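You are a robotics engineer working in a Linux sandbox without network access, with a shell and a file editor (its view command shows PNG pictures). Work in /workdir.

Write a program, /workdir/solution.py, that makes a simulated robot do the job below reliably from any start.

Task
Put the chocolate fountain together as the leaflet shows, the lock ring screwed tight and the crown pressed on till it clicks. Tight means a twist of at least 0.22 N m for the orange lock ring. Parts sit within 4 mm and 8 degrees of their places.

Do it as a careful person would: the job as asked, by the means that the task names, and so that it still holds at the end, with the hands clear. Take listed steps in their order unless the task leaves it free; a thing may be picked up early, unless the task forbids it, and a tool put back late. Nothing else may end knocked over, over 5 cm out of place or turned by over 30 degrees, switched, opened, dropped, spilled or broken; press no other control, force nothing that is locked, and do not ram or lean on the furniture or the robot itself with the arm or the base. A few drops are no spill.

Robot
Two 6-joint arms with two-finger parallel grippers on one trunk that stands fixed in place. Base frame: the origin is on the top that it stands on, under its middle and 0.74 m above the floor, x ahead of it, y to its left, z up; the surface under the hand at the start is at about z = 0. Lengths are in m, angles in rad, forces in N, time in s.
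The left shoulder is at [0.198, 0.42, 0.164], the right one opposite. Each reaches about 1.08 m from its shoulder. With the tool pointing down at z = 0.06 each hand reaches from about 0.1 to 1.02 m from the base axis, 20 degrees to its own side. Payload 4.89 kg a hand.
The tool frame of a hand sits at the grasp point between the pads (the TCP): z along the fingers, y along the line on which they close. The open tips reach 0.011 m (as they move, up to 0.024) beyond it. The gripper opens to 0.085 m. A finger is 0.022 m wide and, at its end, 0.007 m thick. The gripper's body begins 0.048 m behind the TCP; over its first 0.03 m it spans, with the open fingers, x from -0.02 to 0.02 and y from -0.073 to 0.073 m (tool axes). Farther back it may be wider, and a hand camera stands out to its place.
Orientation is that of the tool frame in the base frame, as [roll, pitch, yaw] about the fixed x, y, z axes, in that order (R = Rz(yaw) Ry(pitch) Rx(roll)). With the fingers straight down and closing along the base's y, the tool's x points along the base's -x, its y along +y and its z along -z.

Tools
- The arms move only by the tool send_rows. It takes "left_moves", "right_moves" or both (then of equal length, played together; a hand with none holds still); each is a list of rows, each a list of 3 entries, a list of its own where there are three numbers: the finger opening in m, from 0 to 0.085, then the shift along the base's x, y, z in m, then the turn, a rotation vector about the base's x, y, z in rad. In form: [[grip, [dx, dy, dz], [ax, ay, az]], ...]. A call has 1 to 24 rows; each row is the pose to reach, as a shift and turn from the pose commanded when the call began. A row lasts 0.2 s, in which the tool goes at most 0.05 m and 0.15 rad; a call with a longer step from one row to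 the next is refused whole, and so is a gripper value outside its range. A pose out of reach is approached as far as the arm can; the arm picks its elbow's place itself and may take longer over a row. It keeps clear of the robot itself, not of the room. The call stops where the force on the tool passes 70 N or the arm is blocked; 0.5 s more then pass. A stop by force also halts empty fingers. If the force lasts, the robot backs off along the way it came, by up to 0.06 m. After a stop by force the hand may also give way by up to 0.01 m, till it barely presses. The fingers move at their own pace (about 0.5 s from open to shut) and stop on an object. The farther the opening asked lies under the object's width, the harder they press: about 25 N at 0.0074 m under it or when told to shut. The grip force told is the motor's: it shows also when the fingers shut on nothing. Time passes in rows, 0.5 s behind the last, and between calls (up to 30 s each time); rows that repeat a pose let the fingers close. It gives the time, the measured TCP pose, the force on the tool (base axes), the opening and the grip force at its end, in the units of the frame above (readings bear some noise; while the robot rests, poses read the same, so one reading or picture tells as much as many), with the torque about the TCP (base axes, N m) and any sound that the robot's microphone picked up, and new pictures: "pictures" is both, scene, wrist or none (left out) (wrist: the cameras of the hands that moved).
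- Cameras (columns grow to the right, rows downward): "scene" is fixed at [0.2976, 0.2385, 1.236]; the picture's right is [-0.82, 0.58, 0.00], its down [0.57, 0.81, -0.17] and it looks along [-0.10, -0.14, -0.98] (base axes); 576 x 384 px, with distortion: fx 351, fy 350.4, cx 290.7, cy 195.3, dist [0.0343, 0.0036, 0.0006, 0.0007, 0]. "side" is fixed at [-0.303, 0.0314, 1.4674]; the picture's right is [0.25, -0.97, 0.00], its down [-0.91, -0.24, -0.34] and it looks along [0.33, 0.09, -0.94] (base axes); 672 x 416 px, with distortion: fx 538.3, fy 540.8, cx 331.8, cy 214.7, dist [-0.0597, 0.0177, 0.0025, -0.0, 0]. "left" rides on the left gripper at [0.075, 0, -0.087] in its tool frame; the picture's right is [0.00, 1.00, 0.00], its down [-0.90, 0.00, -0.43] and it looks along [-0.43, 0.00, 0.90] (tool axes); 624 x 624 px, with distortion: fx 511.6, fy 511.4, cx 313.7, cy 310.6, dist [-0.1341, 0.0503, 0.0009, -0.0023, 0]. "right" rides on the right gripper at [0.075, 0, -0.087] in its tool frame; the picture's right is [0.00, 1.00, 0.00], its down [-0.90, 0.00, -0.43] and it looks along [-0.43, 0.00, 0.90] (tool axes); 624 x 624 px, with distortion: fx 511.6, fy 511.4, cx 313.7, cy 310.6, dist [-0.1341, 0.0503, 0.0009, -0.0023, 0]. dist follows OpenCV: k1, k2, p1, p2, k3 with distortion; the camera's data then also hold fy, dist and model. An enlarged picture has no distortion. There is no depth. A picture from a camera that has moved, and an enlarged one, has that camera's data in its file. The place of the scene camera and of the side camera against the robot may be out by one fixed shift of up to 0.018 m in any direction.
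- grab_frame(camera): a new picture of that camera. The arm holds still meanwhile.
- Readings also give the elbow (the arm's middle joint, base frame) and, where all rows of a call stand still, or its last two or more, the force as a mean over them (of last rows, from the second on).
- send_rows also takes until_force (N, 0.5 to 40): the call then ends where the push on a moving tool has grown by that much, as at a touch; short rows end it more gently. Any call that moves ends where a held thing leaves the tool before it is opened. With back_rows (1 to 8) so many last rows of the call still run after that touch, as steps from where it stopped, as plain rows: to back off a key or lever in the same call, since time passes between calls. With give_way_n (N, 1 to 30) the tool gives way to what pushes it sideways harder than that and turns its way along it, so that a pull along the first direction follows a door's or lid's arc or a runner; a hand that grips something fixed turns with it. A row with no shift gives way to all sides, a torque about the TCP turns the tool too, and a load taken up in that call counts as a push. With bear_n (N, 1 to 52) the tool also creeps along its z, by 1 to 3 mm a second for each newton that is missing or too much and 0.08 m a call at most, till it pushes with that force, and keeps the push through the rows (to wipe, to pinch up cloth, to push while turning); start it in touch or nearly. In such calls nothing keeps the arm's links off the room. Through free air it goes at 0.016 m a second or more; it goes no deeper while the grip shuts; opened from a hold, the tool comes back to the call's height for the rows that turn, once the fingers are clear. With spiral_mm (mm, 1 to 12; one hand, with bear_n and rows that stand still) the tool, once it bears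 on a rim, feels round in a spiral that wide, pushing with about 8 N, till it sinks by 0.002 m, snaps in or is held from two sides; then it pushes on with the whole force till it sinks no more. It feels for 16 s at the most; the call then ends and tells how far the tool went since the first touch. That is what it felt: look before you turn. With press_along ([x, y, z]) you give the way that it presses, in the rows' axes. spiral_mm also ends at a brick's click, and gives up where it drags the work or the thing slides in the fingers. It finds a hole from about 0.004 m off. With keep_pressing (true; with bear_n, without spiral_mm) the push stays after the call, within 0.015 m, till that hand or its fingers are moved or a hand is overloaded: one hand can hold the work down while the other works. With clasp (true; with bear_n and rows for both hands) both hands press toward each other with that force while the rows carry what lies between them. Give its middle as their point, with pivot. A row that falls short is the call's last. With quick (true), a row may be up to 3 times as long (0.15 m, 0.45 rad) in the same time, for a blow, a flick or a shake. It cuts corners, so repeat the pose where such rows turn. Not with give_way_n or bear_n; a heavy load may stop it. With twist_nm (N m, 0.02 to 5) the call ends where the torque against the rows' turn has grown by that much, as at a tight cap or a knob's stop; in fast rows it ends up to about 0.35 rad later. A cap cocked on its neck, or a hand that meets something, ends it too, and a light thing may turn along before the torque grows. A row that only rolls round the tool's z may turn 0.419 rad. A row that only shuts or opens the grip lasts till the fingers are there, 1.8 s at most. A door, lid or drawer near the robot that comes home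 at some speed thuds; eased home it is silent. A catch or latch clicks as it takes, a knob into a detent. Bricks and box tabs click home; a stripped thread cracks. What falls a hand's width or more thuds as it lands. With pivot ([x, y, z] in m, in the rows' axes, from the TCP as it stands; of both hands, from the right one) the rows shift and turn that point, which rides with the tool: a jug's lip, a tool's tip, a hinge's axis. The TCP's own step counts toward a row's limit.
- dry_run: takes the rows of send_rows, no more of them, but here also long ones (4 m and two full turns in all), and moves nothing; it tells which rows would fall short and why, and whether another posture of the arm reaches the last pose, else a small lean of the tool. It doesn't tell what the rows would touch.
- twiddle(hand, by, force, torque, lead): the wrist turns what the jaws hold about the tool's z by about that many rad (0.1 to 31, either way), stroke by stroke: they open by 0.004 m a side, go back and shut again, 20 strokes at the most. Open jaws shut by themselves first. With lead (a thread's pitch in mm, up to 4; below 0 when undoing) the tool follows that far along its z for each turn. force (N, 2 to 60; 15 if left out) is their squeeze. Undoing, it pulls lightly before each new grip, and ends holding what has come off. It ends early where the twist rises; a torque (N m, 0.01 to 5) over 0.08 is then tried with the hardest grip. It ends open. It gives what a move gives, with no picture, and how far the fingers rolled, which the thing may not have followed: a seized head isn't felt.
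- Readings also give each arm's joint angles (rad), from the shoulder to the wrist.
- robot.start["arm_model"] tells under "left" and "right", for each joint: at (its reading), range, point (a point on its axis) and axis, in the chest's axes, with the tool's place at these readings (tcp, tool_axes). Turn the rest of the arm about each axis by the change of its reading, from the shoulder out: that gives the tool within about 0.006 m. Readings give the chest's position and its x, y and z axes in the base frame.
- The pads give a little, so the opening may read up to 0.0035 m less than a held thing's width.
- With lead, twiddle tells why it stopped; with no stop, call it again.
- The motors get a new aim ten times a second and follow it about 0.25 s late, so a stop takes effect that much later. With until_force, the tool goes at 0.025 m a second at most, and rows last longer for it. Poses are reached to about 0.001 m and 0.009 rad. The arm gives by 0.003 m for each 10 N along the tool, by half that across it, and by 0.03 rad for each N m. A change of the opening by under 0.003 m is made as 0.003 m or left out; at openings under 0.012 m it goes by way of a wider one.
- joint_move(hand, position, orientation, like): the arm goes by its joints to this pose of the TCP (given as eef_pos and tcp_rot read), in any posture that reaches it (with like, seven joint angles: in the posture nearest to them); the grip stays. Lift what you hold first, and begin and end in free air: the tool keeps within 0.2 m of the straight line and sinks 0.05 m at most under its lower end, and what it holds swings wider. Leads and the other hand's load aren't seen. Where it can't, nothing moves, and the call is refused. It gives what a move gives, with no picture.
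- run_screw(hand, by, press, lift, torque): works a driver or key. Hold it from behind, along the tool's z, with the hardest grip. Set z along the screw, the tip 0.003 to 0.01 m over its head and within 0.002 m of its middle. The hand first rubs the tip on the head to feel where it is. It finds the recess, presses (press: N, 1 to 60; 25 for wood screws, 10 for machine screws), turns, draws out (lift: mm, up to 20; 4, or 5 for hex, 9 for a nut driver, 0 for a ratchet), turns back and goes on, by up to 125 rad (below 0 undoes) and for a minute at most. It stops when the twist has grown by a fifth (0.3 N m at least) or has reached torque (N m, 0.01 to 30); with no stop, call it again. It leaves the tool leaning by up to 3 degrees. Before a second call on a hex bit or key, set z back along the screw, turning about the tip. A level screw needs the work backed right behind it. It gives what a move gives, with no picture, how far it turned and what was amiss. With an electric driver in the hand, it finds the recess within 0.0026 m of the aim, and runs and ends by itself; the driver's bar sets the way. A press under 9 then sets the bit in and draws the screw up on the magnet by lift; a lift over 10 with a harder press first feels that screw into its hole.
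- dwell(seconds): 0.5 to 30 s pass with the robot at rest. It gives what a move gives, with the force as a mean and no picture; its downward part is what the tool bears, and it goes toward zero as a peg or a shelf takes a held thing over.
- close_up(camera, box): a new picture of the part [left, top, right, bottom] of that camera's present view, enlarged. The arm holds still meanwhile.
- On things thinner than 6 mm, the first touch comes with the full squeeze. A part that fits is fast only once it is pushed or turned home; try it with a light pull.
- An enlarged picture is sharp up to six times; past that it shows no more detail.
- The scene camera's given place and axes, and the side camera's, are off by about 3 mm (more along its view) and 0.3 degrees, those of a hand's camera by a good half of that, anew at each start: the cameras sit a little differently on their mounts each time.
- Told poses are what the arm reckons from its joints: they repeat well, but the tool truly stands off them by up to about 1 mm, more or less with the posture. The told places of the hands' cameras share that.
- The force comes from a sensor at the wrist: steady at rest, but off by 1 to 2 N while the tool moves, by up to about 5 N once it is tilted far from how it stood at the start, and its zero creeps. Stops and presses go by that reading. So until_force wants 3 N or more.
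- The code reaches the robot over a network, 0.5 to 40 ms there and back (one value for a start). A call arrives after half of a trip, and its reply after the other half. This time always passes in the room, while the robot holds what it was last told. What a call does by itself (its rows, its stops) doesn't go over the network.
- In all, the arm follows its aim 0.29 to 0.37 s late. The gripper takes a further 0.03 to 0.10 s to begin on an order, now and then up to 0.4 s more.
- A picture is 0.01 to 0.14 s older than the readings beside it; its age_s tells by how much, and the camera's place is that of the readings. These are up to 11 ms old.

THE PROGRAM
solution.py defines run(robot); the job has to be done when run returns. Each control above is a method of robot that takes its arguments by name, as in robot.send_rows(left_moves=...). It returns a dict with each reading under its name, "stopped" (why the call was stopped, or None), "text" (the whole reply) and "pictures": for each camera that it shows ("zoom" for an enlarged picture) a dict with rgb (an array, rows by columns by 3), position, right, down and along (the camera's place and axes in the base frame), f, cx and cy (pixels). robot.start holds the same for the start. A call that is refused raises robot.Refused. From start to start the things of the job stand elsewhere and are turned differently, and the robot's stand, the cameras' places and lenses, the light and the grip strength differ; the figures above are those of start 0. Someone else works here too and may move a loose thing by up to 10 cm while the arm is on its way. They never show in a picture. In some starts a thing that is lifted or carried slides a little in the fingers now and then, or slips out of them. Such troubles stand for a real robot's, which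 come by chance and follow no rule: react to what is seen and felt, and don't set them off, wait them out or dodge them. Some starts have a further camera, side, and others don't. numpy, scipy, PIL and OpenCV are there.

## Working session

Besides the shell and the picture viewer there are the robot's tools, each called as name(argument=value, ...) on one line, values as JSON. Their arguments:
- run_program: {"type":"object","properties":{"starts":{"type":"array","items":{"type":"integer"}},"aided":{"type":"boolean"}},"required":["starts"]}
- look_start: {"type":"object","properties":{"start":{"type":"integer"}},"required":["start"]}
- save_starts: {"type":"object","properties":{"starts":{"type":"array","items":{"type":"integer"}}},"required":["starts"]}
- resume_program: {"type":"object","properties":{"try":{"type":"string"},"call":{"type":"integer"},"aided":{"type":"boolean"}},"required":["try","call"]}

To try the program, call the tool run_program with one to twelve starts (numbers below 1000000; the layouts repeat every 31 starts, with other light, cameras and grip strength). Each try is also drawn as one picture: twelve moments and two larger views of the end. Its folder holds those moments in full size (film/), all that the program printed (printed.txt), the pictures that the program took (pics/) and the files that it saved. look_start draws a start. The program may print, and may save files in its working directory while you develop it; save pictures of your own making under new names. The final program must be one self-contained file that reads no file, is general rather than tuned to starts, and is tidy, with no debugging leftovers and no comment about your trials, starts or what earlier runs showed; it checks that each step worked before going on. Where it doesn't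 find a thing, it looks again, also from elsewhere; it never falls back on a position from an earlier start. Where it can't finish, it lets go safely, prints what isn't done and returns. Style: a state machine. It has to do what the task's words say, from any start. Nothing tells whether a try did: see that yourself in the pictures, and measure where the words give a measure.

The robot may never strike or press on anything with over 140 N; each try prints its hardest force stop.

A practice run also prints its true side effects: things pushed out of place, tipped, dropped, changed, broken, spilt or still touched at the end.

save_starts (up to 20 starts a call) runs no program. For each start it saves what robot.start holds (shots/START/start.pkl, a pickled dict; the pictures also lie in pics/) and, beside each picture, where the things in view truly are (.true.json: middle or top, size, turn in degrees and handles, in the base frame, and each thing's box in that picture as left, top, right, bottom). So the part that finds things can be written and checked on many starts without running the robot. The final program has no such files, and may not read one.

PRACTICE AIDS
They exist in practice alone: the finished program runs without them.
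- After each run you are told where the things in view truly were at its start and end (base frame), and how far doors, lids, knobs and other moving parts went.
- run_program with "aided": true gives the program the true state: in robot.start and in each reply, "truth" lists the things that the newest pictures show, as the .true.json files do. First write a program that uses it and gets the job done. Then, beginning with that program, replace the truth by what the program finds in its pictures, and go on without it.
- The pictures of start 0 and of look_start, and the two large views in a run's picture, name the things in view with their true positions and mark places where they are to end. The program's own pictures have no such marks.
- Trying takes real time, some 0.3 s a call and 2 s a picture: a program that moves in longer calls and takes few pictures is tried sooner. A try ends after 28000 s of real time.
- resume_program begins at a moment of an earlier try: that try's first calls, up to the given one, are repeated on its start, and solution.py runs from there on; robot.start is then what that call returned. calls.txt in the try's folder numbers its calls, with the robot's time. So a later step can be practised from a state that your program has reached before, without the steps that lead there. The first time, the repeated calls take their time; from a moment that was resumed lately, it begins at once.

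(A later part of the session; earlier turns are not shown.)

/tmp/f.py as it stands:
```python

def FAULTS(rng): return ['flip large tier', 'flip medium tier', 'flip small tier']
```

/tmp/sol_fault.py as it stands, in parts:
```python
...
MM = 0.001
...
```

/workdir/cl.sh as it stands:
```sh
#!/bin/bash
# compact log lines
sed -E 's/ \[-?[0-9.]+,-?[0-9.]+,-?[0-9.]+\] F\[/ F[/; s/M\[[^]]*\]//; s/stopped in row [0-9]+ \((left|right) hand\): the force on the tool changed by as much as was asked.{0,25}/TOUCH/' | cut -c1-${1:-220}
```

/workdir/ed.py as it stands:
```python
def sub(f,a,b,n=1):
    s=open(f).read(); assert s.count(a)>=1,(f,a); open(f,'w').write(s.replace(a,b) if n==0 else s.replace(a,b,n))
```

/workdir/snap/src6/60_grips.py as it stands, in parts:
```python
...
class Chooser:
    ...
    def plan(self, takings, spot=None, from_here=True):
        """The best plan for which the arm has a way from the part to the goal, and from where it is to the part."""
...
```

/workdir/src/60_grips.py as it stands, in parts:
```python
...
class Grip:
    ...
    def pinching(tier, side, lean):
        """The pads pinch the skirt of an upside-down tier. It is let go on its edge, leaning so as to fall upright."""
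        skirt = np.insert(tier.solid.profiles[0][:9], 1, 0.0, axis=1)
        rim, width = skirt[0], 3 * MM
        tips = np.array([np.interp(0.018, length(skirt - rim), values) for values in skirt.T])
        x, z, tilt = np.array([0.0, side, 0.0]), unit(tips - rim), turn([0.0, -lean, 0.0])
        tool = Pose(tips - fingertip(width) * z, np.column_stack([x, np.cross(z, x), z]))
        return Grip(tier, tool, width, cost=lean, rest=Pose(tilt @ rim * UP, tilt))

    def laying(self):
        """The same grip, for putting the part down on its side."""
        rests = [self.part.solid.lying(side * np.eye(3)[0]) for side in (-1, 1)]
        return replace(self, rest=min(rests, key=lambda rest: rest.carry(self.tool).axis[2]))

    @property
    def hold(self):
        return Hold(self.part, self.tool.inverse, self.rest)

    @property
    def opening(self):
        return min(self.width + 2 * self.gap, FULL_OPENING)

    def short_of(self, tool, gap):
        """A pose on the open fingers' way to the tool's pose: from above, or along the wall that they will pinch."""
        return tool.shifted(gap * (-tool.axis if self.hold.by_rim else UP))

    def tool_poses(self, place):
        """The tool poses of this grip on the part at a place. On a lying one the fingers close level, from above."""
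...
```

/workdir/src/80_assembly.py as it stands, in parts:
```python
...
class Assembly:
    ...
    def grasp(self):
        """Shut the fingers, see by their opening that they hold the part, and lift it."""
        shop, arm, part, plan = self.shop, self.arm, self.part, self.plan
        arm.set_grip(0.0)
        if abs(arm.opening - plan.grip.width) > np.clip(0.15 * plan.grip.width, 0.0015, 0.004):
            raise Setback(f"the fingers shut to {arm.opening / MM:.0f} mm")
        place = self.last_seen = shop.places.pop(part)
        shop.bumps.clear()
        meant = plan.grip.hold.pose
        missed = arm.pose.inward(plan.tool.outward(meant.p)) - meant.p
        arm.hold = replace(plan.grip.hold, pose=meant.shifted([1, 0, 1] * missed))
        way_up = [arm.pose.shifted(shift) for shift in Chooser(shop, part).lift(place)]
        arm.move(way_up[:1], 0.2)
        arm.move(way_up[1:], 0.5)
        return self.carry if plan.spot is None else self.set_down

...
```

```bash
cd /workdir; for s in 13 3; do echo "#### $s"; awk '/INJECT/{f=1} /injected|not in the hand/{f=1} f' runs/051_start$s/log.txt | grep -A1 "^== grasp\|^== topple\|^== set_down\|PRINT\|measure_hold\|^== approach\|!!" | grep -v "^--" | ./cl.sh 150 | grep -v "^== \(recover\|choose\|insert\|carry\|search\)" | awk '/== approach|== topple|PRINT|!!|measure_hold/{print;next} /^== grasp/{getline;print;next}' ; done | cut -c1-150 | head -120
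```

```text
#### 13
PRINT large tier: injected slip
== approach large tier t=443.1 call=144 cpu=75 right tilt -137 gap 0.012 at [0.362 0.346 0.041] spot [ 0.45 -0.05  0.  ]
  151 t=458.6  r2 [0,[0.0,0.0,0.0]]  -> [360.7,345.9,41.6] F[-2.2,-0.4,2.8]  w0.0046 g36.8  
PRINT large tier: the fingers shut to 5 mm
== approach large tier t=463.7 call=154 cpu=79 right tilt -137 gap 0.012 at [0.361 0.346 0.041] spot [ 0.45 -0.05  0.  ]
  160 t=475.8  r2 [0,[0.0,0.0,0.0]]  -> [360.5,346.0,41.4] F[-2.8,0.2,1.6]  w0.0046 g36.7  
PRINT large tier: the fingers shut to 5 mm
== approach large tier t=489.2 call=165 cpu=82 right tilt -137 gap 0.012 at [0.361 0.346 0.041] spot [ 0.45 -0.05  0.  ]
  172 t=508.1  r2 [0,[0.0,0.0,0.0]]  -> [361.0,345.4,41.5] F[-2.2,0.6,2.7]  w0.0046 g36.6  
PRINT large tier: the fingers shut to 5 mm
== approach large tier t=513.2 call=175 cpu=85 right tilt -137 gap 0.012 at [0.361 0.346 0.041] spot [ 0.45 -0.05  0.  ]
  181 t=525.0  r2 [0,[0.0,0.0,0.0]]  -> [361.0,345.4,41.8] F[-2.0,-0.6,2.8]  w0.0046 g36.1  
PRINT large tier: the fingers shut to 5 mm
== approach large tier t=530.1 call=184 cpu=88 right tilt -137 gap 0.012 at [0.361 0.345 0.041] spot [ 0.45 -0.05  0.  ]
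  190 t=542.2  r2 [0,[0.0,0.0,0.0]]  -> [360.9,345.0,41.4] F[-2.5,0.6,2.9]  w0.0046 g36.5  
PRINT large tier: the fingers shut to 5 mm
== approach large tier t=555.6 call=195 cpu=92 right tilt -137 gap 0.012 at [0.361 0.345 0.041] spot [ 0.45 -0.05  0.  ]
  202 t=574.8  r2 [0,[0.0,0.0,0.0]]  -> [361.8,344.9,41.5] F[-2.3,0.3,2.2]  w0.0046 g36.1  
PRINT large tier: the fingers shut to 5 mm
== approach large tier t=579.8 call=205 cpu=95 right tilt -137 gap 0.012 at [0.361 0.345 0.041] spot [ 0.45 -0.05  0.  ]
  211 t=592.2  r2 [0,[0.0,0.0,0.0]]  -> [361.2,344.6,42.0] F[-2.1,0.6,1.5]  w0.0042 g36.2  
   fit#57 measure_hold large tier e=0.19 c=-0.11 d=0.29 p=[450.4 -49.6 138.1] moved=[ 0.3  0.5 -0. ] lean=54.1 true_err [ 2.  -2.  -3.4] tilt 50
== topple large tier t=614.1 call=219 cpu=97 
== approach large tier t=646.7 call=230 cpu=100 right tilt -37 gap 0.012 at [ 0.45  -0.053  0.048] spot None
  236 t=658.5  r2 [0,[0.0,0.0,0.0]]  -> [448.9,-53.1,48.0] F[-1.7,-0.4,0.2]  w0.046 g39.8  
   fit#63 measure_hold large tier e=0.91 c=0.98 d=0.17 p=[298.9 128.2 234.8] moved=[-0.   0.6  0.3] lean=0.3 true_err [1.  0.2 0.8] tilt 0
PRINT large tier: fitted, +0.4 mm from its seat, leaning by 0.9 degrees
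== approach medium tier t=688.2 call=248 cpu=103 right tilt -37 gap 0.012 at [ 0.498 -0.278  0.046] spot None
  254 t=701.7  r2 [0,[0.0,0.0,0.0]]  -> [498.0,-278.9,45.8] F[-1.8,0.0,0.6]  w0.0399 g40.0  
PRINT medium tier: injected slip
== approach medium tier t=736.5 call=268 cpu=109 right tilt -138 gap 0.012 at [ 0.535 -0.162  0.038] spot [ 0.4  -0.05  0.  ]
  275 t=754.5  r2 [0,[0.0,0.0,0.0]]  -> [535.3,-162.1,38.3] F[-2.8,0.0,3.3]  w0.003 g35.2  
   fit#74 measure_hold medium tier e=0.21 c=-0.01 d=0.32 p=[400.5 -49.1 130.7] moved=[ 0.3  0.5 -0. ] lean=59.0 true_err [ 1.3 -0.9 -2.8] tilt 56
== topple medium tier t=775.3 call=283 cpu=110 
== approach medium tier t=808.0 call=294 cpu=114 left tilt -9 gap 0.012 at [ 0.397 -0.052  0.045] spot None
  300 t=817.8  l2 [0,[0.0,0.0,0.0]]  -> [397.2,-52.5,44.7] F[0.3,-1.2,0.1]  w0.0399 g39.8  
   fit#80 measure_hold medium tier e=0.95 c=0.52 d=0.14 p=[264.4  67.1 233.8] moved=[-0.  -0.   0.1] lean=0.6 true_err [ 0.4 -0.7  0.3] tilt 0
PRINT medium tier: fitted, +0.4 mm from its seat, leaning by 0.2 degrees
== approach small tier t=851.0 call=313 cpu=117 right tilt -37 gap 0.012 at [ 0.152 -0.262  0.043] spot None
  319 t=863.0  r2 [0,[0.0,0.0,0.0]]  -> [151.9,-259.3,43.1] F[-1.1,-1.3,-2.3]  w0.0338 g40.1  
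PRINT small tier: injected slip
== approach small tier t=896.1 call=333 cpu=122 right tilt -139 gap 0.012 at [ 0.299 -0.144  0.035] spot [ 0.4  -0.05  0.  ]
  339 t=911.7  r2 [0,[0.0,0.0,0.0]]  -> [299.1,-145.2,36.0] F[-2.2,-0.5,1.6]  w0.0042 g35.8  
   fit#91 measure_hold small tier e=0.70 c=0.23 d=0.54 p=[399.3 -48.9 122.1] moved=[-0.5  1.2  0.2] lean=63.2 true_err [-0.6  0.6 -1.1] tilt 63
== topple small tier t=933.7 call=347 cpu=124 
== approach small tier t=965.1 call=358 cpu=127 left tilt -9 gap 0.012 at [ 0.402 -0.056  0.043] spot None
  364 t=975.0  l2 [0,[0.0,0.0,0.0]]  -> [401.8,-56.0,43.0] F[0.3,-1.4,0.0]  w0.0331 g40.1  
   fit#97 measure_hold small tier e=0.92 c=0.60 d=0.17 p=[300.9  77.9 233.7] moved=[0.  0.1 0.3] lean=0.2 true_err [ 0.9 -0.   0.7] tilt 0
PRINT small tier: fitted, +0.6 mm from its seat, leaning by 0.5 degrees
== approach crown t=998.1 call=375 cpu=131 left tilt -9 gap 0.012 at [0.476 0.201 0.027] spot None
  381 t=1011.3  l2 [0,[0.0,0.0,0.0]]  -> [477.7,200.7,27.4] F[0.2,-0.7,-0.8]  w0.0407 g40.0  
   fit#103 measure_hold crown e=0.81 c=0.72 d=0.43 p=[314.  101.5 234.1] moved=[ 0.  -0.1  0.1] lean=0.2 true_err [ 0.9 -0.5  0.1] tilt 0
PRINT crown: clicked home, +0.4 mm from its seat, leaning by 0.5 degrees
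PRINT The fountain is put together.
#### 3
PRINT large tier: it is not in the hand
== approach large tier t=452.7 call=146 cpu=74 left tilt -137 gap 0.012 at [ 0.513 -0.383  0.041] spot [0.45 0.15 0.  ]
  153 t=468.4  l2 [0,[0.0,0.0,0.0]]  -> [513.5,-381.8,41.3] F[-0.2,-0.2,3.8]  w0.0044 g37.9  
   fit#46 measure_hold large tier e=0.21 c=0.07 d=0.30 p=[450.7 149.4 141.4] moved=[-0.2  0.  -0. ] lean=59.4 true_err [-0.3 -3.1 -3.5] tilt 55
== topple large tier t=489.6 call=161 cpu=76 
== approach large tier t=509.8 call=169 cpu=79 left tilt -37 gap 0.012 at [0.453 0.144 0.048] spot None
  175 t=522.1  l2 [0,[0.0,0.0,0.0]]  -> [453.2,144.6,48.2] F[1.3,1.3,1.9]  w0.0456 g40.7  
   fit#52 measure_hold large tier e=0.82 c=0.97 d=0.17 p=[314.1 -41.5 233.9] moved=[-0.2 -0.2  0.1] lean=0.1 true_err [ 1.2  0.6 -0.1] tilt 0
PRINT large tier: fitted, +0.9 mm from its seat, leaning by 0.8 degrees
== approach medium tier t=558.3 call=188 cpu=82 right tilt -37 gap 0.012 at [ 0.413 -0.498  0.046] spot None
  194 t=569.5  r2 [0,[0.0,0.0,0.0]]  -> [415.9,-500.5,45.7] F[0.9,-0.1,0.9]  w0.04 g40.3  
PRINT medium tier: injected slip
== approach medium tier t=615.5 call=210 cpu=87 left tilt -138 gap 0.012 at [0.379 0.235 0.038] spot [0.4  0.15 0.  ]
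  216 t=628.3  l2 [0,[0.0,0.0,0.0]]  -> [380.8,236.3,39.1] F[-0.6,0.6,4.0]  w0.0036 g36.6  
   fit#63 measure_hold medium tier e=0.31 c=0.00 d=0.27 p=[400.4 149.5 130.4] moved=[ 0.2 -0.2 -0. ] lean=59.1 true_err [ 1.4  0.3 -4.1] tilt 55
== topple medium tier t=650.1 call=224 cpu=88 
== approach medium tier t=671.3 call=232 cpu=91 left tilt -9 gap 0.012 at [0.398 0.156 0.045] spot None
  238 t=682.8  l2 [0,[0.0,0.0,0.0]]  -> [397.6,156.3,45.5] F[-0.3,-0.3,0.6]  w0.0396 g40.7  
   fit#69 measure_hold medium tier e=0.88 c=0.51 d=0.15 p=[332.8  24.6 234. ] moved=[ 0.1 -0.1  0.3] lean=0.3 true_err [ 0.8 -0.5  0.5] tilt 0
PRINT medium tier: fitted, +0.9 mm from its seat, leaning by 0.6 degrees
== approach small tier t=721.9 call=252 cpu=97 right tilt -37 gap 0.012 at [ 0.229 -0.478  0.043] spot None
  258 t=733.6  r2 [0,[0.0,0.0,0.0]]  -> [232.0,-480.5,43.1] F[0.3,1.4,0.3]  w0.0335 g40.6  
PRINT small tier: it is not in the hand
PRINT small tier: it is not on the fountain
== approach small tier t=796.8 call=278 cpu=111 left tilt -139 gap 0.012 at [ 0.395 -0.251  0.035] spot [0.4  0.15 0.  ]
  285 t=811.0  l2 [0,[0.0,0.0,0.0]]  -> [394.8,-250.8,36.3] F[0.3,1.4,4.4]  w0.0044 g37.4  
   fit#91 measure_hold small tier e=0.26 c=0.44 d=0.35 p=[399.3 150.  121.6] moved=[-0.1  0.   0. ] lean=64.2 true_err [ 0.7  1.5 -1.9] tilt 62
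== topple small tier t=832.8 call=293 cpu=112 
== approach small tier t=853.5 call=301 cpu=115 left tilt -9 gap 0.012 at [0.394 0.156 0.043] spot None
  307 t=865.6  l2 [0,[0.0,0.0,0.0]]  -> [394.3,156.3,42.1] F[-1.4,-0.2,0.8]  w0.0335 g40.5  
   fit#97 measure_hold small tier e=0.84 c=0.48 d=0.18 p=[326.3   5.7 234.4] moved=[-0.  -0.2  0.6] lean=0.1 true_err [0.3 0.7 0.4] tilt 0
PRINT small tier: fitted, +1.3 mm from its seat, leaning by 0.9 degrees
== approach crown t=889.4 call=318 cpu=122 left tilt -9 gap 0.012 at [ 0.466 -0.07   0.027] spot None
  324 t=907.9  l2 [0,[0.0,0.0,0.0]]  -> [468.9,-67.5,27.0] F[-0.5,-0.2,1.2]  w0.0412 g40.5  
   fit#104 measure_hold crown e=0.88 c=0.89 d=0.44 p=[340.8 -26.7 234. ] moved=[ 0.  -0.1  0.1] lean=0.2 true_err [0.8 0.3 0. ] tilt 0
PRINT crown: clicked home, +0.1 mm from its seat, leaning by 0.3 degrees
PRINT The fountain is put together.
```

```bash
cd /workdir; grep -h "\[0,\[0.0,0.0,0.0\]\]" runs/051_start*/log.txt runs/047_start*/log.txt | grep -o " w[0-9.e-]* " | sort | uniq -c | head -4; cat > /tmp/e7.py <<'EOF'
from ed import sub
f='src/60_grips.py'
sub(f,'''skirt[0], 3 * MM''','''skirt[0], 4 * MM''')
sub(f,'''    def short_of(self, tool, gap):''','''    @property
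    def tolerance(self):
        """How far the opening of the shut fingers may be from the width."""
        return 0.0025 if self.hold.by_rim else min(0.004, 0.15 * self.width)

    def short_of(self, tool, gap):''')
sub('src/80_assembly.py','''np.clip(0.15 * plan.grip.width, 0.0015, 0.004):''','''plan.grip.tolerance:''')
EOF
PYTHONPATH=. python3 /tmp/e7.py; ./build.sh dev_log.py dev_fault.py /tmp/f.py; diff -r snap/src13 src
```

```text
      8  w0.0 
      4  w0.003 
      1  w0.0032 
      1  w0.0036 
2531 solution.py
diff -r snap/src13/10_parts.py src/10_parts.py
164c164
<         """The poses at the origin in which a small part can come to rest after a fall, other than upright."""
---
>         """The poses at the origin in which a short part can come to rest after a fall, other than upright."""
166c166
<         return {RING: poses[:8], CROWN: poses + [self.solid.upside_down]}.get(self, [])
---
>         return {RING: poses[:8], CROWN: poses}.get(self, []) + [self.solid.upside_down] * (self in TIERS + [CROWN])
202c202,203
< LEAFLET_ORDER = [BASE, BASIN, RING, AUGER, COLUMN, LARGE_TIER, MEDIUM_TIER, SMALL_TIER, CROWN]
---
> TIERS = [LARGE_TIER, MEDIUM_TIER, SMALL_TIER]
> LEAFLET_ORDER = [BASE, BASIN, RING, AUGER, COLUMN, *TIERS, CROWN]
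diff -r snap/src13/40_arm.py src/40_arm.py
19a20,24
>     @property
>     def by_rim(self):
>         """Is it pinched by its wall, rather than gripped across its axis?"""
>         return abs(self.pose.axis[1]) > 0.5
> 
98c103
<         return self.opening > width - 0.005
---
>         return self.opening > max(width - 0.005, 0.4 * width)
diff -r snap/src13/50_table.py src/50_table.py
74c74
<         self.fallen = set()         # parts that have slipped out of the fingers
---
>         self.fallen = set()         # parts that have slipped out of the fingers, or may have tumbled unseen
diff -r snap/src13/55_search.py src/55_search.py
44a45
>         shop.fallen.update(self.missing)
diff -r snap/src13/60_grips.py src/60_grips.py
48a49,58
>     @staticmethod
>     def pinching(tier, side, lean):
>         """The pads pinch the skirt of an upside-down tier. It is let go on its edge, leaning so as to fall upright."""
>         skirt = np.insert(tier.solid.profiles[0][:9], 1, 0.0, axis=1)
>         rim, width = skirt[0], 4 * MM
>         tips = np.array([np.interp(0.018, length(skirt - rim), values) for values in skirt.T])
>         x, z, tilt = np.array([0.0, side, 0.0]), unit(tips - rim), turn([0.0, -lean, 0.0])
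>         tool = Pose(tips - fingertip(width) * z, np.column_stack([x, np.cross(z, x), z]))
>         return Grip(tier, tool, width, cost=lean, rest=Pose(tilt @ rim * UP, tilt))
> 
61a72,80
>     @property
>     def tolerance(self):
>         """How far the opening of the shut fingers may be from the width."""
>         return 0.0025 if self.hold.by_rim else min(0.004, 0.15 * self.width)
> 
>     def short_of(self, tool, gap):
>         """A pose on the open fingers' way to the tool's pose: from above, or along the wall that they will pinch."""
>         return tool.shifted(gap * (-tool.axis if self.hold.by_rim else UP))
> 
63c82
<         """The tool poses of this grip on the part at a place. The fingers close level and come from above."""
---
>         """The tool poses of this grip on the part at a place. On a lying one the fingers close level, from above."""
73c92
<     """The grips that lead on from a place: an overturned crown is laid on its side, all else is held upright."""
---
>     """The grips that lead on from a place: an overturned part is set on its side, all else is held upright."""
75a95,96
>     if not place.lies and part in TIERS:
>         return [Grip.pinching(part, side, lean) for side in (-1, 1) for lean in np.radians([54, 59, 64])]
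94a116,121
> def shedding(tool, share=1.0):
>     """The tool turned downward and drawn back, so that a tier that leans on its lower finger slides off."""
>     ahead = share * unit(flat(tool.axis))
>     return Pose(tool.p - 0.06 * ahead, turn(0.8 * np.cross(UP, ahead)) @ tool.R)
> 
> 
117c144
<     def clutter(self, grip, poses, place):
---
>     def clutter(self, opening, poses, place):
119c146
<         hand = hand_spheres(grip.opening)
---
>         hand = hand_spheres(opening)
148c175,177
<         return poses, cramp + self.clutter(grip, poses, place)
---
>         if grip.hold.by_rim:
>             cramp += self.cramp(empty, [grip.short_of(pose, 0.06) for pose in poses], straight_up(HOVER))
>         return poses, cramp + self.clutter(grip.opening, poses, place)
158c187,192
<         return poses, self.cramp(planner, poses, straight_up(rise))
---
>         costs = self.cramp(planner, poses, straight_up(rise))
>         for share in (0.15, 0.5, 1.0) if hold.by_rim else ():       # then the hand lies low along the table
>             shed = [shedding(pose, share) for pose in poses]
>             costs = np.maximum(costs, self.cramp(planner, shed, [0 * UP, share * rise * UP]))
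>             costs[self.clutter(2 * GAPS[0], shed, Pose(spot)) > 0.02] = np.inf
>         return poses, costs
242c276,277
<                     if later.goes_on_from(plan.put.carry(plan.grip.hold.pose)):
---
>                     hold = plan.grip.hold
>                     if later.goes_on_from(Pose(spot) if hold.by_rim else plan.put.carry(hold.pose)):
diff -r snap/src13/80_assembly.py src/80_assembly.py
16a17
>     A tier that has fallen upside down:                grasp -> set_down -> topple -> search -> choose
116c117
<         arm.move([plan.tool.raised(0.06), plan.tool.raised(0.032)], 0.5)
---
>         arm.move([plan.grip.short_of(plan.tool, gap) for gap in (0.06, 0.032)], 0.5)
127c128
<         if abs(arm.opening - plan.grip.width) > min(0.004, 0.15 * plan.grip.width):
---
>         if abs(arm.opening - plan.grip.width) > plan.grip.tolerance:
172a174,176
>         self.setbacks[part] += 1
>         if arm.hold.by_rim:
>             return self.topple
175d178
<         self.setbacks[part] += 1
177a181,189
>     def topple(self):
>         """Let a tier that has been set on its edge fall upright. Where it comes to rest has to be seen."""
>         arm = self.arm
>         self.last_seen, arm.hold = arm.held_pose, None
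>         arm.set_grip(self.plan.grip.opening)
>         arm.move([shedding(arm.pose)], 0.25)
>         arm.rise(HOVER, 0.4)
>         return self.search
> 
377a390,391
>             if self.plan.grip.hold.by_rim and length(arm.pose.p - self.plan.tool.p) < 0.03:
>                 arm.move([self.plan.grip.short_of(arm.pose, 0.032)], 0.2)
```

run_program(starts=[10,5,18,22,29,19], aided=true)

```text
start 10: the program ran to its end; ended at 1641 s after 630 calls; force stops 0; side effects: none; picture: runs/052_start10/film.png
truly, at the start (base frame, m): fountain base middle [0.234, 0.23, 0.046], turned 83.0 degrees; fountain basin middle [0.403, 0.582, 0.016], turned -167.0 degrees; white auger middle [0.413, -0.029, 0.082], turned -114.0 degrees; fountain column middle [0.307, 0.387, 0.071], turned -100.0 degrees; large tier middle [0.282, 0.02, 0.018], turned 3.0 degrees; medium tier middle [0.411, -0.186, 0.017], turned -129.0 degrees; small tier middle [0.22, -0.211, 0.015], turned -159.0 degrees; orange lock ring middle [0.231, 0.608, 0.007], turned 116.0 degrees; purple crown middle [0.426, 0.266, 0.012], turned -32.0 degrees; drying block middle [0.427, 0.004, 0.015], turned -114.0 degrees; leaflet middle [0.629, 0.126, 0.133], turned -87.0 degrees; milk pan middle [0.68, -0.31, 0.049], turned -90.0 degrees
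truly, at the end (base frame, m): fountain base middle [0.233, 0.23, 0.046], turned 82.0 degrees; fountain basin middle [0.233, 0.231, 0.071], turned 132.0 degrees; white auger middle [0.233, 0.23, 0.134], turned -84.0 degrees; fountain column middle [0.233, 0.23, 0.143], turned -146.0 degrees; large tier middle [0.233, 0.23, 0.121], turned 93.0 degrees; medium tier middle [0.233, 0.23, 0.154], turned 38.0 degrees; small tier middle [0.466, -0.286, 0.023], turned 117.0 degrees; orange lock ring middle [0.233, 0.23, 0.084], turned 4.0 degrees; purple crown middle [0.426, 0.266, 0.012], turned -32.0 degrees
['flip large tier', 'flip medium tier', 'flip small tier']
basin: fitted, +0.4 mm from its seat, leaning by 0.1 degrees
lock ring: screwed tight with 0.39 N m, +0.6 mm from its seat, leaning by 0.4 degrees
auger: fitted, +2.1 mm from its seat, leaning by 0.7 degrees
column: fitted, +0.1 mm from its seat, leaning by 0.1 degrees
INJECT flip large tier call 141
large tier: injected slip
large tier: it is not where it was
large tier: fitted, +0.8 mm from its seat, leaning by 0.8 degrees
INJECT flip medium tier call 215
medium tier: injected slip
medium tier: fitted, +0.4 mm from its seat, leaning by 0.3 degrees
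INJECT flip small tier call 290
small tier: injected slip
small tier: it is not where it was
small tier: can't find the small tier
small tier: can't find the small tier
small tier: it is not where it was
small tier: can't find the small tier
small tier: can't find the small tier
small tier: can't find the small tier
small tier: can't find the small tier
small tier: can't find the small tier
small tier: it is not where it was
small tier: can't find the small tier
small tier: can't find the small tier
Not done: small tier, crown

start 5: the program ran to its end; ended at 886 s after 335 calls; force stops 0; side effects: none; picture: runs/052_start5/film.png
truly, at the start (base frame, m): fountain base middle [0.203, -0.004, 0.046], turned -69.0 degrees; fountain basin middle [0.125, 0.221, 0.016], turned -20.0 degrees; white auger middle [0.448, -0.246, 0.082], turned -98.0 degrees; fountain column middle [0.435, -0.005, 0.071], turned 178.0 degrees; large tier middle [0.28, -0.188, 0.018], turned 1.0 degrees; medium tier middle [0.41, -0.369, 0.017], turned 136.0 degrees; small tier middle [0.228, -0.404, 0.015], turned -175.0 degrees; orange lock ring middle [0.446, 0.278, 0.007], turned -11.0 degrees; purple crown middle [0.438, 0.074, 0.012], turned 86.0 degrees; milk pan middle [0.63, -0.56, 0.049], turned -90.0 degrees; leaflet middle [0.638, -0.086, 0.133], turned -88.0 degrees; drying block middle [0.453, -0.21, 0.015], turned -98.0 degrees
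truly, at the end (base frame, m): fountain base middle [0.203, -0.004, 0.046], turned -69.0 degrees; fountain basin middle [0.203, -0.004, 0.071], turned -41.0 degrees; white auger middle [0.202, -0.004, 0.134], turned -106.0 degrees; fountain column middle [0.203, -0.005, 0.143], turned 164.0 degrees; large tier middle [0.202, -0.005, 0.121], turned -55.0 degrees; medium tier middle [0.203, -0.004, 0.155], turned 66.0 degrees; small tier middle [0.203, -0.005, 0.184], turned -149.0 degrees; orange lock ring middle [0.203, -0.004, 0.084], turned -85.0 degrees; purple crown middle [0.203, -0.005, 0.216], turned 101.0 degrees; milk pan middle [0.63, -0.56, 0.049], turned -90.0 degrees
['flip large tier', 'flip medium tier', 'flip small tier']
basin: fitted, -0.2 mm from its seat, leaning by 0.0 degrees
lock ring: it is not where it was
lock ring: screwed tight with 0.37 N m, -0.4 mm from its seat, leaning by 0.3 degrees
auger: fitted, -1.6 mm from its seat, leaning by 6.3 degrees
column: fitted, +0.0 mm from its seat, leaning by 0.2 degrees
INJECT flip large tier call 132
large tier: injected slip
large tier: fitted, +0.0 mm from its seat, leaning by 0.4 degrees
INJECT flip medium tier call 194
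medium tier: injected slip
medium tier: fitted, +0.4 mm from its seat, leaning by 0.7 degrees
INJECT flip small tier call 263
small tier: injected slip
small tier: fitted, +0.8 mm from its seat, leaning by 0.5 degrees
crown: clicked home, -0.2 mm from its seat, leaning by 0.1 degrees
The fountain is put together.

start 18: the program ran to its end; ended at 898 s after 352 calls; force stops 0; side effects: none; picture: runs/052_start18/film.png
truly, at the start (base frame, m): fountain base middle [0.332, 0.053, 0.046], turned -79.0 degrees; fountain basin middle [0.478, 0.297, 0.016], turned 135.0 degrees; white auger middle [0.483, -0.272, 0.082], turned -79.0 degrees; fountain column middle [0.543, -0.385, 0.019], turned -153.0 degrees; large tier middle [0.327, -0.142, 0.018], turned -101.0 degrees; medium tier middle [0.503, -0.473, 0.017], turned 123.0 degrees; small tier middle [0.118, -0.236, 0.015], turned 81.0 degrees; orange lock ring middle [0.155, 0.089, 0.007], turned 62.0 degrees; purple crown middle [0.148, 0.263, 0.012], turned 150.0 degrees; leaflet middle [0.671, -0.137, 0.133], turned -85.0 degrees; milk pan middle [0.68, -0.61, 0.049], turned -90.0 degrees; drying block middle [0.476, -0.236, 0.015], turned -79.0 degrees
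truly, at the end (base frame, m): fountain base middle [0.332, 0.053, 0.046], turned -79.0 degrees; fountain basin middle [0.332, 0.053, 0.071], turned 137.0 degrees; white auger middle [0.332, 0.053, 0.134], turned -33.0 degrees; fountain column middle [0.332, 0.053, 0.143], turned -25.0 degrees; large tier middle [0.332, 0.053, 0.121], turned 76.0 degrees; medium tier middle [0.332, 0.053, 0.155], turned -171.0 degrees; small tier middle [0.332, 0.053, 0.184], turned -138.0 degrees; orange lock ring middle [0.332, 0.053, 0.084], turned 38.0 degrees; purple crown middle [0.332, 0.053, 0.216], turned 135.0 degrees
['flip large tier', 'flip medium tier', 'flip small tier']
basin: fitted, -0.7 mm from its seat, leaning by 0.2 degrees
lock ring: screwed tight with 0.45 N m, -1.1 mm from its seat, leaning by 0.8 degrees
auger: fitted, +1.1 mm from its seat, leaning by 4.8 degrees
column: fitted, -0.2 mm from its seat, leaning by 0.2 degrees
INJECT flip large tier call 145
large tier: injected slip
large tier: fitted, +0.1 mm from its seat, leaning by 0.6 degrees
INJECT flip medium tier call 207
medium tier: injected slip
medium tier: fitted, -0.0 mm from its seat, leaning by 0.4 degrees
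INJECT flip small tier call 267
small tier: injected slip
small tier: fitted, -0.3 mm from its seat, leaning by 0.3 degrees
crown: clicked home, +0.1 mm from its seat, leaning by 0.3 degrees
The fountain is put together.

start 22: the program ran to its end; ended at 903 s after 332 calls; force stops 0; side effects: none; picture: runs/052_start22/film.png
truly, at the start (base frame, m): fountain base middle [0.281, 0.1, 0.046], turned -102.0 degrees; fountain basin middle [0.365, 0.293, 0.016], turned 3.0 degrees; white auger middle [0.439, -0.085, 0.082], turned -97.0 degrees; fountain column middle [0.434, 0.166, 0.071], turned -85.0 degrees; large tier middle [0.202, -0.1, 0.018], turned -99.0 degrees; medium tier middle [0.436, -0.243, 0.017], turned 148.0 degrees; small tier middle [0.22, -0.253, 0.015], turned 135.0 degrees; orange lock ring middle [0.441, 0.477, 0.007], turned 29.0 degrees; purple crown middle [0.14, 0.208, 0.012], turned -77.0 degrees; leaflet middle [0.673, 0.243, 0.133], turned -79.0 degrees; drying block middle [0.444, -0.049, 0.015], turned -97.0 degrees; milk pan middle [0.68, -0.41, 0.049], turned -90.0 degrees
truly, at the end (base frame, m): fountain base middle [0.28, 0.101, 0.046], turned -103.0 degrees; fountain basin middle [0.28, 0.101, 0.071], turned 2.0 degrees; white auger middle [0.279, 0.101, 0.134], turned -68.0 degrees; fountain column middle [0.28, 0.101, 0.143], turned -70.0 degrees; large tier middle [0.28, 0.101, 0.121], turned -170.0 degrees; medium tier middle [0.28, 0.101, 0.154], turned -165.0 degrees; small tier middle [0.28, 0.101, 0.184], turned 84.0 degrees; orange lock ring middle [0.28, 0.101, 0.084], turned -40.0 degrees; purple crown middle [0.28, 0.101, 0.216], turned -76.0 degrees
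['flip large tier', 'flip medium tier', 'flip small tier']
basin: fitted, +0.1 mm from its seat, leaning by 0.2 degrees
lock ring: screwed tight with 0.39 N m, +0.0 mm from its seat, leaning by 0.8 degrees
auger: fitted, -0.2 mm from its seat, leaning by 0.2 degrees
column: fitted, +0.3 mm from its seat, leaning by 0.1 degrees
INJECT flip large tier call 132
large tier: injected slip
large tier: fitted, +0.6 mm from its seat, leaning by 0.3 degrees
INJECT flip medium tier call 196
medium tier: injected slip
medium tier: fitted, +0.7 mm from its seat, leaning by 0.2 degrees
INJECT flip small tier call 259
small tier: injected slip
small tier: fitted, +0.4 mm from its seat, leaning by 0.3 degrees
crown: clicked home, +0.6 mm from its seat, leaning by 0.4 degrees
The fountain is put together.

start 29: the program ran to its end; ended at 1323 s after 500 calls; force stops 0; side effects: none; picture: runs/052_start29/film.png
truly, at the start (base frame, m): fountain base middle [0.074, 0.172, 0.046], turned 99.0 degrees; fountain basin middle [0.33, 0.457, 0.016], turned 70.0 degrees; white auger middle [0.41, -0.114, 0.082], turned -76.0 degrees; fountain column middle [0.344, 0.062, 0.071], turned 128.0 degrees; large tier middle [0.176, -0.054, 0.018], turned 50.0 degrees; medium tier middle [0.362, -0.259, 0.017], turned 176.0 degrees; small tier middle [0.185, -0.296, 0.015], turned -132.0 degrees; orange lock ring middle [0.149, 0.511, 0.007], turned -171.0 degrees; purple crown middle [0.453, 0.25, 0.012], turned 168.0 degrees; leaflet middle [0.647, 0.204, 0.133], turned -94.0 degrees; milk pan middle [0.63, -0.41, 0.049], turned -90.0 degrees; drying block middle [0.401, -0.079, 0.015], turned -76.0 degrees
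truly, at the end (base frame, m): fountain base middle [0.074, 0.171, 0.046], turned 93.0 degrees; fountain basin middle [0.074, 0.171, 0.071], turned -55.0 degrees; white auger middle [0.074, 0.171, 0.134], turned -15.0 degrees; fountain column middle [0.073, 0.17, 0.143], turned 158.0 degrees; large tier middle [0.337, 0.026, 0.033], turned 15.0 degrees; medium tier middle [0.362, -0.259, 0.017], turned 176.0 degrees; small tier middle [0.185, -0.296, 0.015], turned -132.0 degrees; orange lock ring middle [0.074, 0.171, 0.084], turned 55.0 degrees; purple crown middle [0.453, 0.25, 0.012], turned 168.0 degrees; milk pan middle [0.63, -0.41, 0.049], turned -90.0 degrees
['flip large tier', 'flip medium tier', 'flip small tier']
basin: the right arm finds no way
basin: fitted, -0.4 mm from its seat, leaning by 0.2 degrees
lock ring: screwed tight with 0.37 N m, -0.7 mm from its seat, leaning by 0.6 degrees
auger: fitted, -0.2 mm from its seat, leaning by 5.6 degrees
column: fitted, +0.0 mm from its seat, leaning by 0.3 degrees
INJECT flip large tier call 173
large tier: injected slip
large tier: can't find the large tier
large tier: can't find the large tier
large tier: no camera gets to where it is needed
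large tier: can't find the large tier
large tier: can't find the large tier
large tier: can't find the large tier
large tier: can't find the large tier
large tier: can't find the large tier
large tier: no camera gets to where it is needed
large tier: can't find the large tier
large tier: can't find the large tier
Not done: large tier, medium tier, small tier, crown

start 19: the program ran to its end; ended at 896 s after 333 calls; force stops 0; side effects: none; picture: runs/052_start19/film.png
truly, at the start (base frame, m): fountain base middle [0.448, 0.026, 0.046], turned 176.0 degrees; fountain basin middle [0.389, 0.244, 0.016], turned 127.0 degrees; white auger middle [0.405, -0.193, 0.082], turned -98.0 degrees; fountain column middle [0.162, 0.035, 0.071], turned 167.0 degrees; large tier middle [0.258, -0.129, 0.018], turned 88.0 degrees; medium tier middle [0.404, -0.356, 0.017], turned 19.0 degrees; small tier middle [0.117, -0.259, 0.015], turned 159.0 degrees; orange lock ring middle [0.24, 0.045, 0.007], turned -57.0 degrees; purple crown middle [0.145, 0.294, 0.012], turned -87.0 degrees; leaflet middle [0.67, -0.069, 0.133], turned -89.0 degrees; milk pan middle [0.68, -0.51, 0.049], turned -90.0 degrees; drying block middle [0.41, -0.158, 0.015], turned -98.0 degrees
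truly, at the end (base frame, m): fountain base middle [0.447, 0.026, 0.046], turned 177.0 degrees; fountain basin middle [0.447, 0.027, 0.071], turned 112.0 degrees; white auger middle [0.447, 0.026, 0.134], turned -84.0 degrees; fountain column middle [0.447, 0.026, 0.143], turned 137.0 degrees; large tier middle [0.447, 0.026, 0.121], turned -111.0 degrees; medium tier middle [0.447, 0.026, 0.155], turned -101.0 degrees; small tier middle [0.447, 0.026, 0.184], turned 100.0 degrees; orange lock ring middle [0.447, 0.026, 0.084], turned -78.0 degrees; purple crown middle [0.447, 0.026, 0.216], turned -88.0 degrees
['flip large tier', 'flip medium tier', 'flip small tier']
basin: fitted, +0.4 mm from its seat, leaning by 0.1 degrees
lock ring: screwed tight with 0.38 N m, -0.2 mm from its seat, leaning by 0.8 degrees
auger: fitted, +0.1 mm from its seat, leaning by 0.3 degrees
column: fitted, -0.2 mm from its seat, leaning by 0.2 degrees
INJECT flip large tier call 122
large tier: injected slip
large tier: fitted, +0.9 mm from its seat, leaning by 0.6 degrees
INJECT flip medium tier call 187
medium tier: injected slip
medium tier: fitted, +0.6 mm from its seat, leaning by 0.4 degrees
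INJECT flip small tier call 251
small tier: injected slip
small tier: fitted, +0.8 mm from its seat, leaning by 0.4 degrees
crown: clicked home, -0.2 mm from its seat, leaning by 0.4 degrees
The fountain is put together.
```

```bash
cd /workdir; awk '/small tier: injected/{f=1} f' runs/052_start10/log.txt | grep "fit#\|^==\|PRINT" | head -24 | cut -c1-170; awk '/large tier: injected/{f=1} f' runs/052_start29/log.txt | grep "fit#\|^==\|PRINT" | head -10 | cut -c1-170; awk '/large tier: injected/{f=1} f' runs/052_start10/log.txt | grep "fit#\|^==\|PRINT" | head -14 | cut -c1-170
```

```text
PRINT small tier: injected slip
== recover small tier t=813.4 call=296 cpu=108 
== search small tier t=816.9 call=298 cpu=108 
   fit#82 locate_resting small tier e=0.51 c=0.42 d=0.36 p=[ 466.6 -289.    30. ] moved=[-10.2   1.7  -0. ] lean=180.0 true_err [ 0.6 -3.  -8. ] tilt 131
   fit#83 locate_resting small tier e=0.55 c=0.59 d=0.34 p=[ 466.8 -287.8   -0. ] moved=[-9.9  2.9 -0. ] lean=0.0 true_err [ 0.8 -1.8 -8. ] tilt 131
   fit#84 locate_resting small tier e=0.51 c=0.42 d=0.36 p=[ 466.6 -289.    30. ] moved=[-10.2   1.7  -0. ] lean=180.0 true_err [ 0.6 -3.  -8. ] tilt 131
   fit#85 locate_resting small tier e=0.59 c=0.65 d=0.32 p=[ 468.7 -288.5   -0. ] moved=[ 2.4 -4.8 -0. ] lean=0.0 true_err [ 2.7 -2.5 -8. ] tilt 131
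   fit#86 locate_resting small tier e=0.59 c=0.65 d=0.32 p=[ 468.7 -288.5   -0. ] moved=[ 2.4 -4.8 -0. ] lean=0.0 true_err [ 2.7 -2.5 -8. ] tilt 131
   fit#87 locate_resting small tier e=0.57 c=0.72 d=0.33 p=[ 469.7 -290.8   30. ] moved=[ 3.4 -7.1  0. ] lean=180.0 true_err [ 3.7 -4.8 -8. ] tilt 131
== choose small tier t=829.4 call=304 cpu=111 
== approach small tier t=841.0 call=306 cpu=114 left tilt -139 gap 0.012 at [ 0.431 -0.268  0.035] spot [0.35 0.05 0.  ]
   fit#88 locate_resting small tier e=0.22 c=0.32 d=0.31 p=[ 459.6 -282.9   30. ] moved=[-10.    7.8  -0. ] lean=180.0 true_err [-6.4  3.1 -8. ] tilt 131
PRINT small tier: it is not where it was
== recover small tier t=850.0 call=309 cpu=114 
== search small tier t=853.3 call=311 cpu=114 
   fit#89 locate_resting small tier e=0.46 c=0.20 d=0.34 p=[440.7  33.3  -0. ] moved=[ 0.6 -0.7  0. ] lean=0.0 true_err [-25.3 319.3  -8. ] tilt 131
   fit#90 locate_resting small tier e=0.46 c=0.20 d=0.34 p=[440.7  33.3  -0. ] moved=[ 0.6 -0.7 -0. ] lean=0.0 true_err [-25.3 319.3  -8. ] tilt 131
   fit#91 locate_resting small tier e=0.27 c=0.38 d=0.43 p=[444.1  32.8  30. ] moved=[ 4.  -1.2 -0. ] lean=180.0 true_err [-21.9 318.8  -8. ] tilt 131
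   fit#92 locate_resting small tier e=0.44 c=0.33 d=0.35 p=[ 462.4 -286.     0. ] moved=[-2.5 -3.4  0. ] lean=0.0 true_err [-3.6  0.  -8. ] tilt 131
   fit#93 locate_resting small tier e=0.44 c=0.33 d=0.35 p=[ 462.4 -286.     0. ] moved=[-2.5 -3.4  0. ] lean=0.0 true_err [-3.6  0.  -8. ] tilt 131
   fit#94 locate_resting small tier e=0.35 c=0.52 d=0.39 p=[ 468.4 -283.9   30. ] moved=[ 3.5 -1.3 -0. ] lean=180.0 true_err [ 2.4  2.1 -8. ] tilt 131
   fit#95 locate_resting small tier e=0.24 c=0.48 d=0.45 p=[415.6 -29.7  30. ] moved=[ 2.2 14.3  0. ] lean=180.0 true_err [-50.4 256.3  -8. ] tilt 131
   fit#96 locate_resting small tier e=0.15 c=0.39 d=0.50 p=[401.4 -37.7  -0. ] moved=[-12.    6.3  -0. ] lean=0.0 true_err [-64.6 248.3  -8. ] tilt 131
   fit#97 locate_resting small tier e=0.24 c=0.48 d=0.45 p=[415.6 -29.7  30. ] moved=[ 2.2 14.3  0. ] lean=180.0 true_err [-50.4 256.3  -8. ] tilt 131
PRINT large tier: injected slip
== recover large tier t=571.2 call=179 cpu=149 
== search large tier t=574.7 call=181 cpu=149 
   fit#48 locate_resting large tier e=0.83 c=0.96 d=0.27 p=[ 549.5 -149.5   36.2] moved=[-0.7 -0.2  0.1] lean=180.0 true_err [-0.5 -0.5  0.2] tilt 180
   fit#49 locate_resting large tier e=0.31 c=0.36 d=0.36 p=[ 551.1 -151.6    0. ] moved=[ 1.  -2.2  0. ] lean=0.0 true_err [ 1.1 -2.6  0. ] tilt 180
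   fit#50 locate_resting large tier e=0.83 c=0.96 d=0.27 p=[ 549.5 -149.5   36.2] moved=[-0.7 -0.2  0.2] lean=180.0 true_err [-0.5 -0.5  0.2] tilt 180
== choose large tier t=587.7 call=186 cpu=151 
== approach large tier t=587.7 call=186 cpu=154 right tilt -137 gap 0.012 at [ 0.482 -0.168  0.041] spot [0.35 0.05 0.  ]
   fit#51 locate_resting large tier e=0.60 c=0.94 d=0.23 p=[ 549.2 -149.5   36.2] moved=[-0.2 -0.   0. ] lean=180.0 true_err [-0.8 -0.5  0.2] tilt 180
== reach large tier t=595.0 call=188 cpu=154 
PRINT large tier: injected slip
== recover large tier t=445.1 call=147 cpu=75 
== search large tier t=448.6 call=149 cpu=75 
   fit#39 locate_resting large tier e=0.86 c=0.70 d=0.36 p=[241.2 433.1  36.2] moved=[0.  0.6 0.1] lean=180.0 true_err [0.2 0.1 0.2] tilt 180
   fit#40 locate_resting large tier e=0.39 c=0.24 d=0.45 p=[243.3 433.4   0. ] moved=[2.2 1.  0. ] lean=0.0 true_err [2.3 0.4 0. ] tilt 180
   fit#41 locate_resting large tier e=0.86 c=0.70 d=0.36 p=[241.2 433.1  36.2] moved=[0.  0.6 0.2] lean=180.0 true_err [0.2 0.1 0.2] tilt 180
== choose large tier t=458.1 call=153 cpu=77 
== approach large tier t=458.1 call=153 cpu=79 left tilt -137 gap 0.012 at [0.302 0.398 0.041] spot [0.15 0.   0.  ]
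   fit#42 locate_resting large tier e=0.76 c=0.79 d=0.22 p=[241.9 432.8  36.4] moved=[ 0.7 -0.3  0.3] lean=180.0 true_err [ 0.9 -0.2  0.4] tilt 180
== reach large tier t=466.3 call=155 cpu=80 
   fit#43 locate_resting large tier e=0.65 c=0.85 d=0.19 p=[242.  432.7  36.3] moved=[ 0.1 -0.1 -0.2] lean=180.0 true_err [ 1.  -0.3  0.3] tilt 180
== grasp large tier t=471.8 call=158 cpu=80 
== set_down large tier t=477.2 call=161 cpu=80 
   fit#44 measure_hold large tier e=0.27 c=-0.09 d=0.28 p=[150.3  -0.  141.5] moved=[ 0.1  0.4 -0. ] lean=59.1 true_err [ 1.9 -2.3 -4.2] tilt 55
```

```bash
cd /workdir && ls && wc -l src/*.py && cat build.sh && ls snap | tail -20
```

```text
__pycache__
allT.pkl
build.sh
cl.sh
data
det.pkl
dev.py
dev_drop.py
dev_fault.py
dev_flag.py
dev_log.py
dev_noise.py
dev_probe.py
dev_probe2.py
dev_survey.py
dev_views.py
ed.py
edges.py
ex1.py
ex2.py
ex3.py
ex4.py
ex5.py
ex6.py
fake.py
kin0.py
l2.sh
lay0.png
lay1.png
layouts.py
lg.sh
m.png
m2.png
meas.py
mont.py
pics
plan_m.txt
pr.sh
runs
shots
show.py
show_truth.py
snap
solution.py
src
start0
stats.py
t_aug.py
t_aug2.py
t_aug3.py
t_auglean.py
t_bundle.py
t_c.py
t_d.py
t_det.py
t_detplot.py
t_e.py
t_f.py
t_fake.py
t_false.py
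t_fit.py
t_flip.py
t_flip2.py
t_g.py
t_hold.py
t_house.py
t_leaf.py
t_lean.py
t_loc.py
t_m2.py
t_mast.py
t_plan.py
t_press.py
t_prof.py
t_reach.py
t_rim.py
t_ringroom.py
t_ringroom2.py
t_self.py
t_surv.py
xlib.py
   131 src/00_head.py
   209 src/10_parts.py
   281 src/15_vision.py
   140 src/20_robot_model.py
   154 src/30_room.py
   220 src/40_arm.py
   245 src/50_table.py
   115 src/55_search.py
   321 src/60_grips.py
   124 src/70_measure.py
   429 src/80_assembly.py
  2369 total
#!/bin/bash
# build.sh [extra files...] : src/*.py + extras -> solution.py
cd /workdir; cat src/*.py "$@" > solution.py; python3 -m pyflakes solution.py 2>/dev/null; python3 -c "import ast;ast.parse(open('solution.py').read())"; wc -l solution.py
final_029.py
final_044.py
src
src10
src11
src12
src13
src5
src6
src7
src8
src9
```

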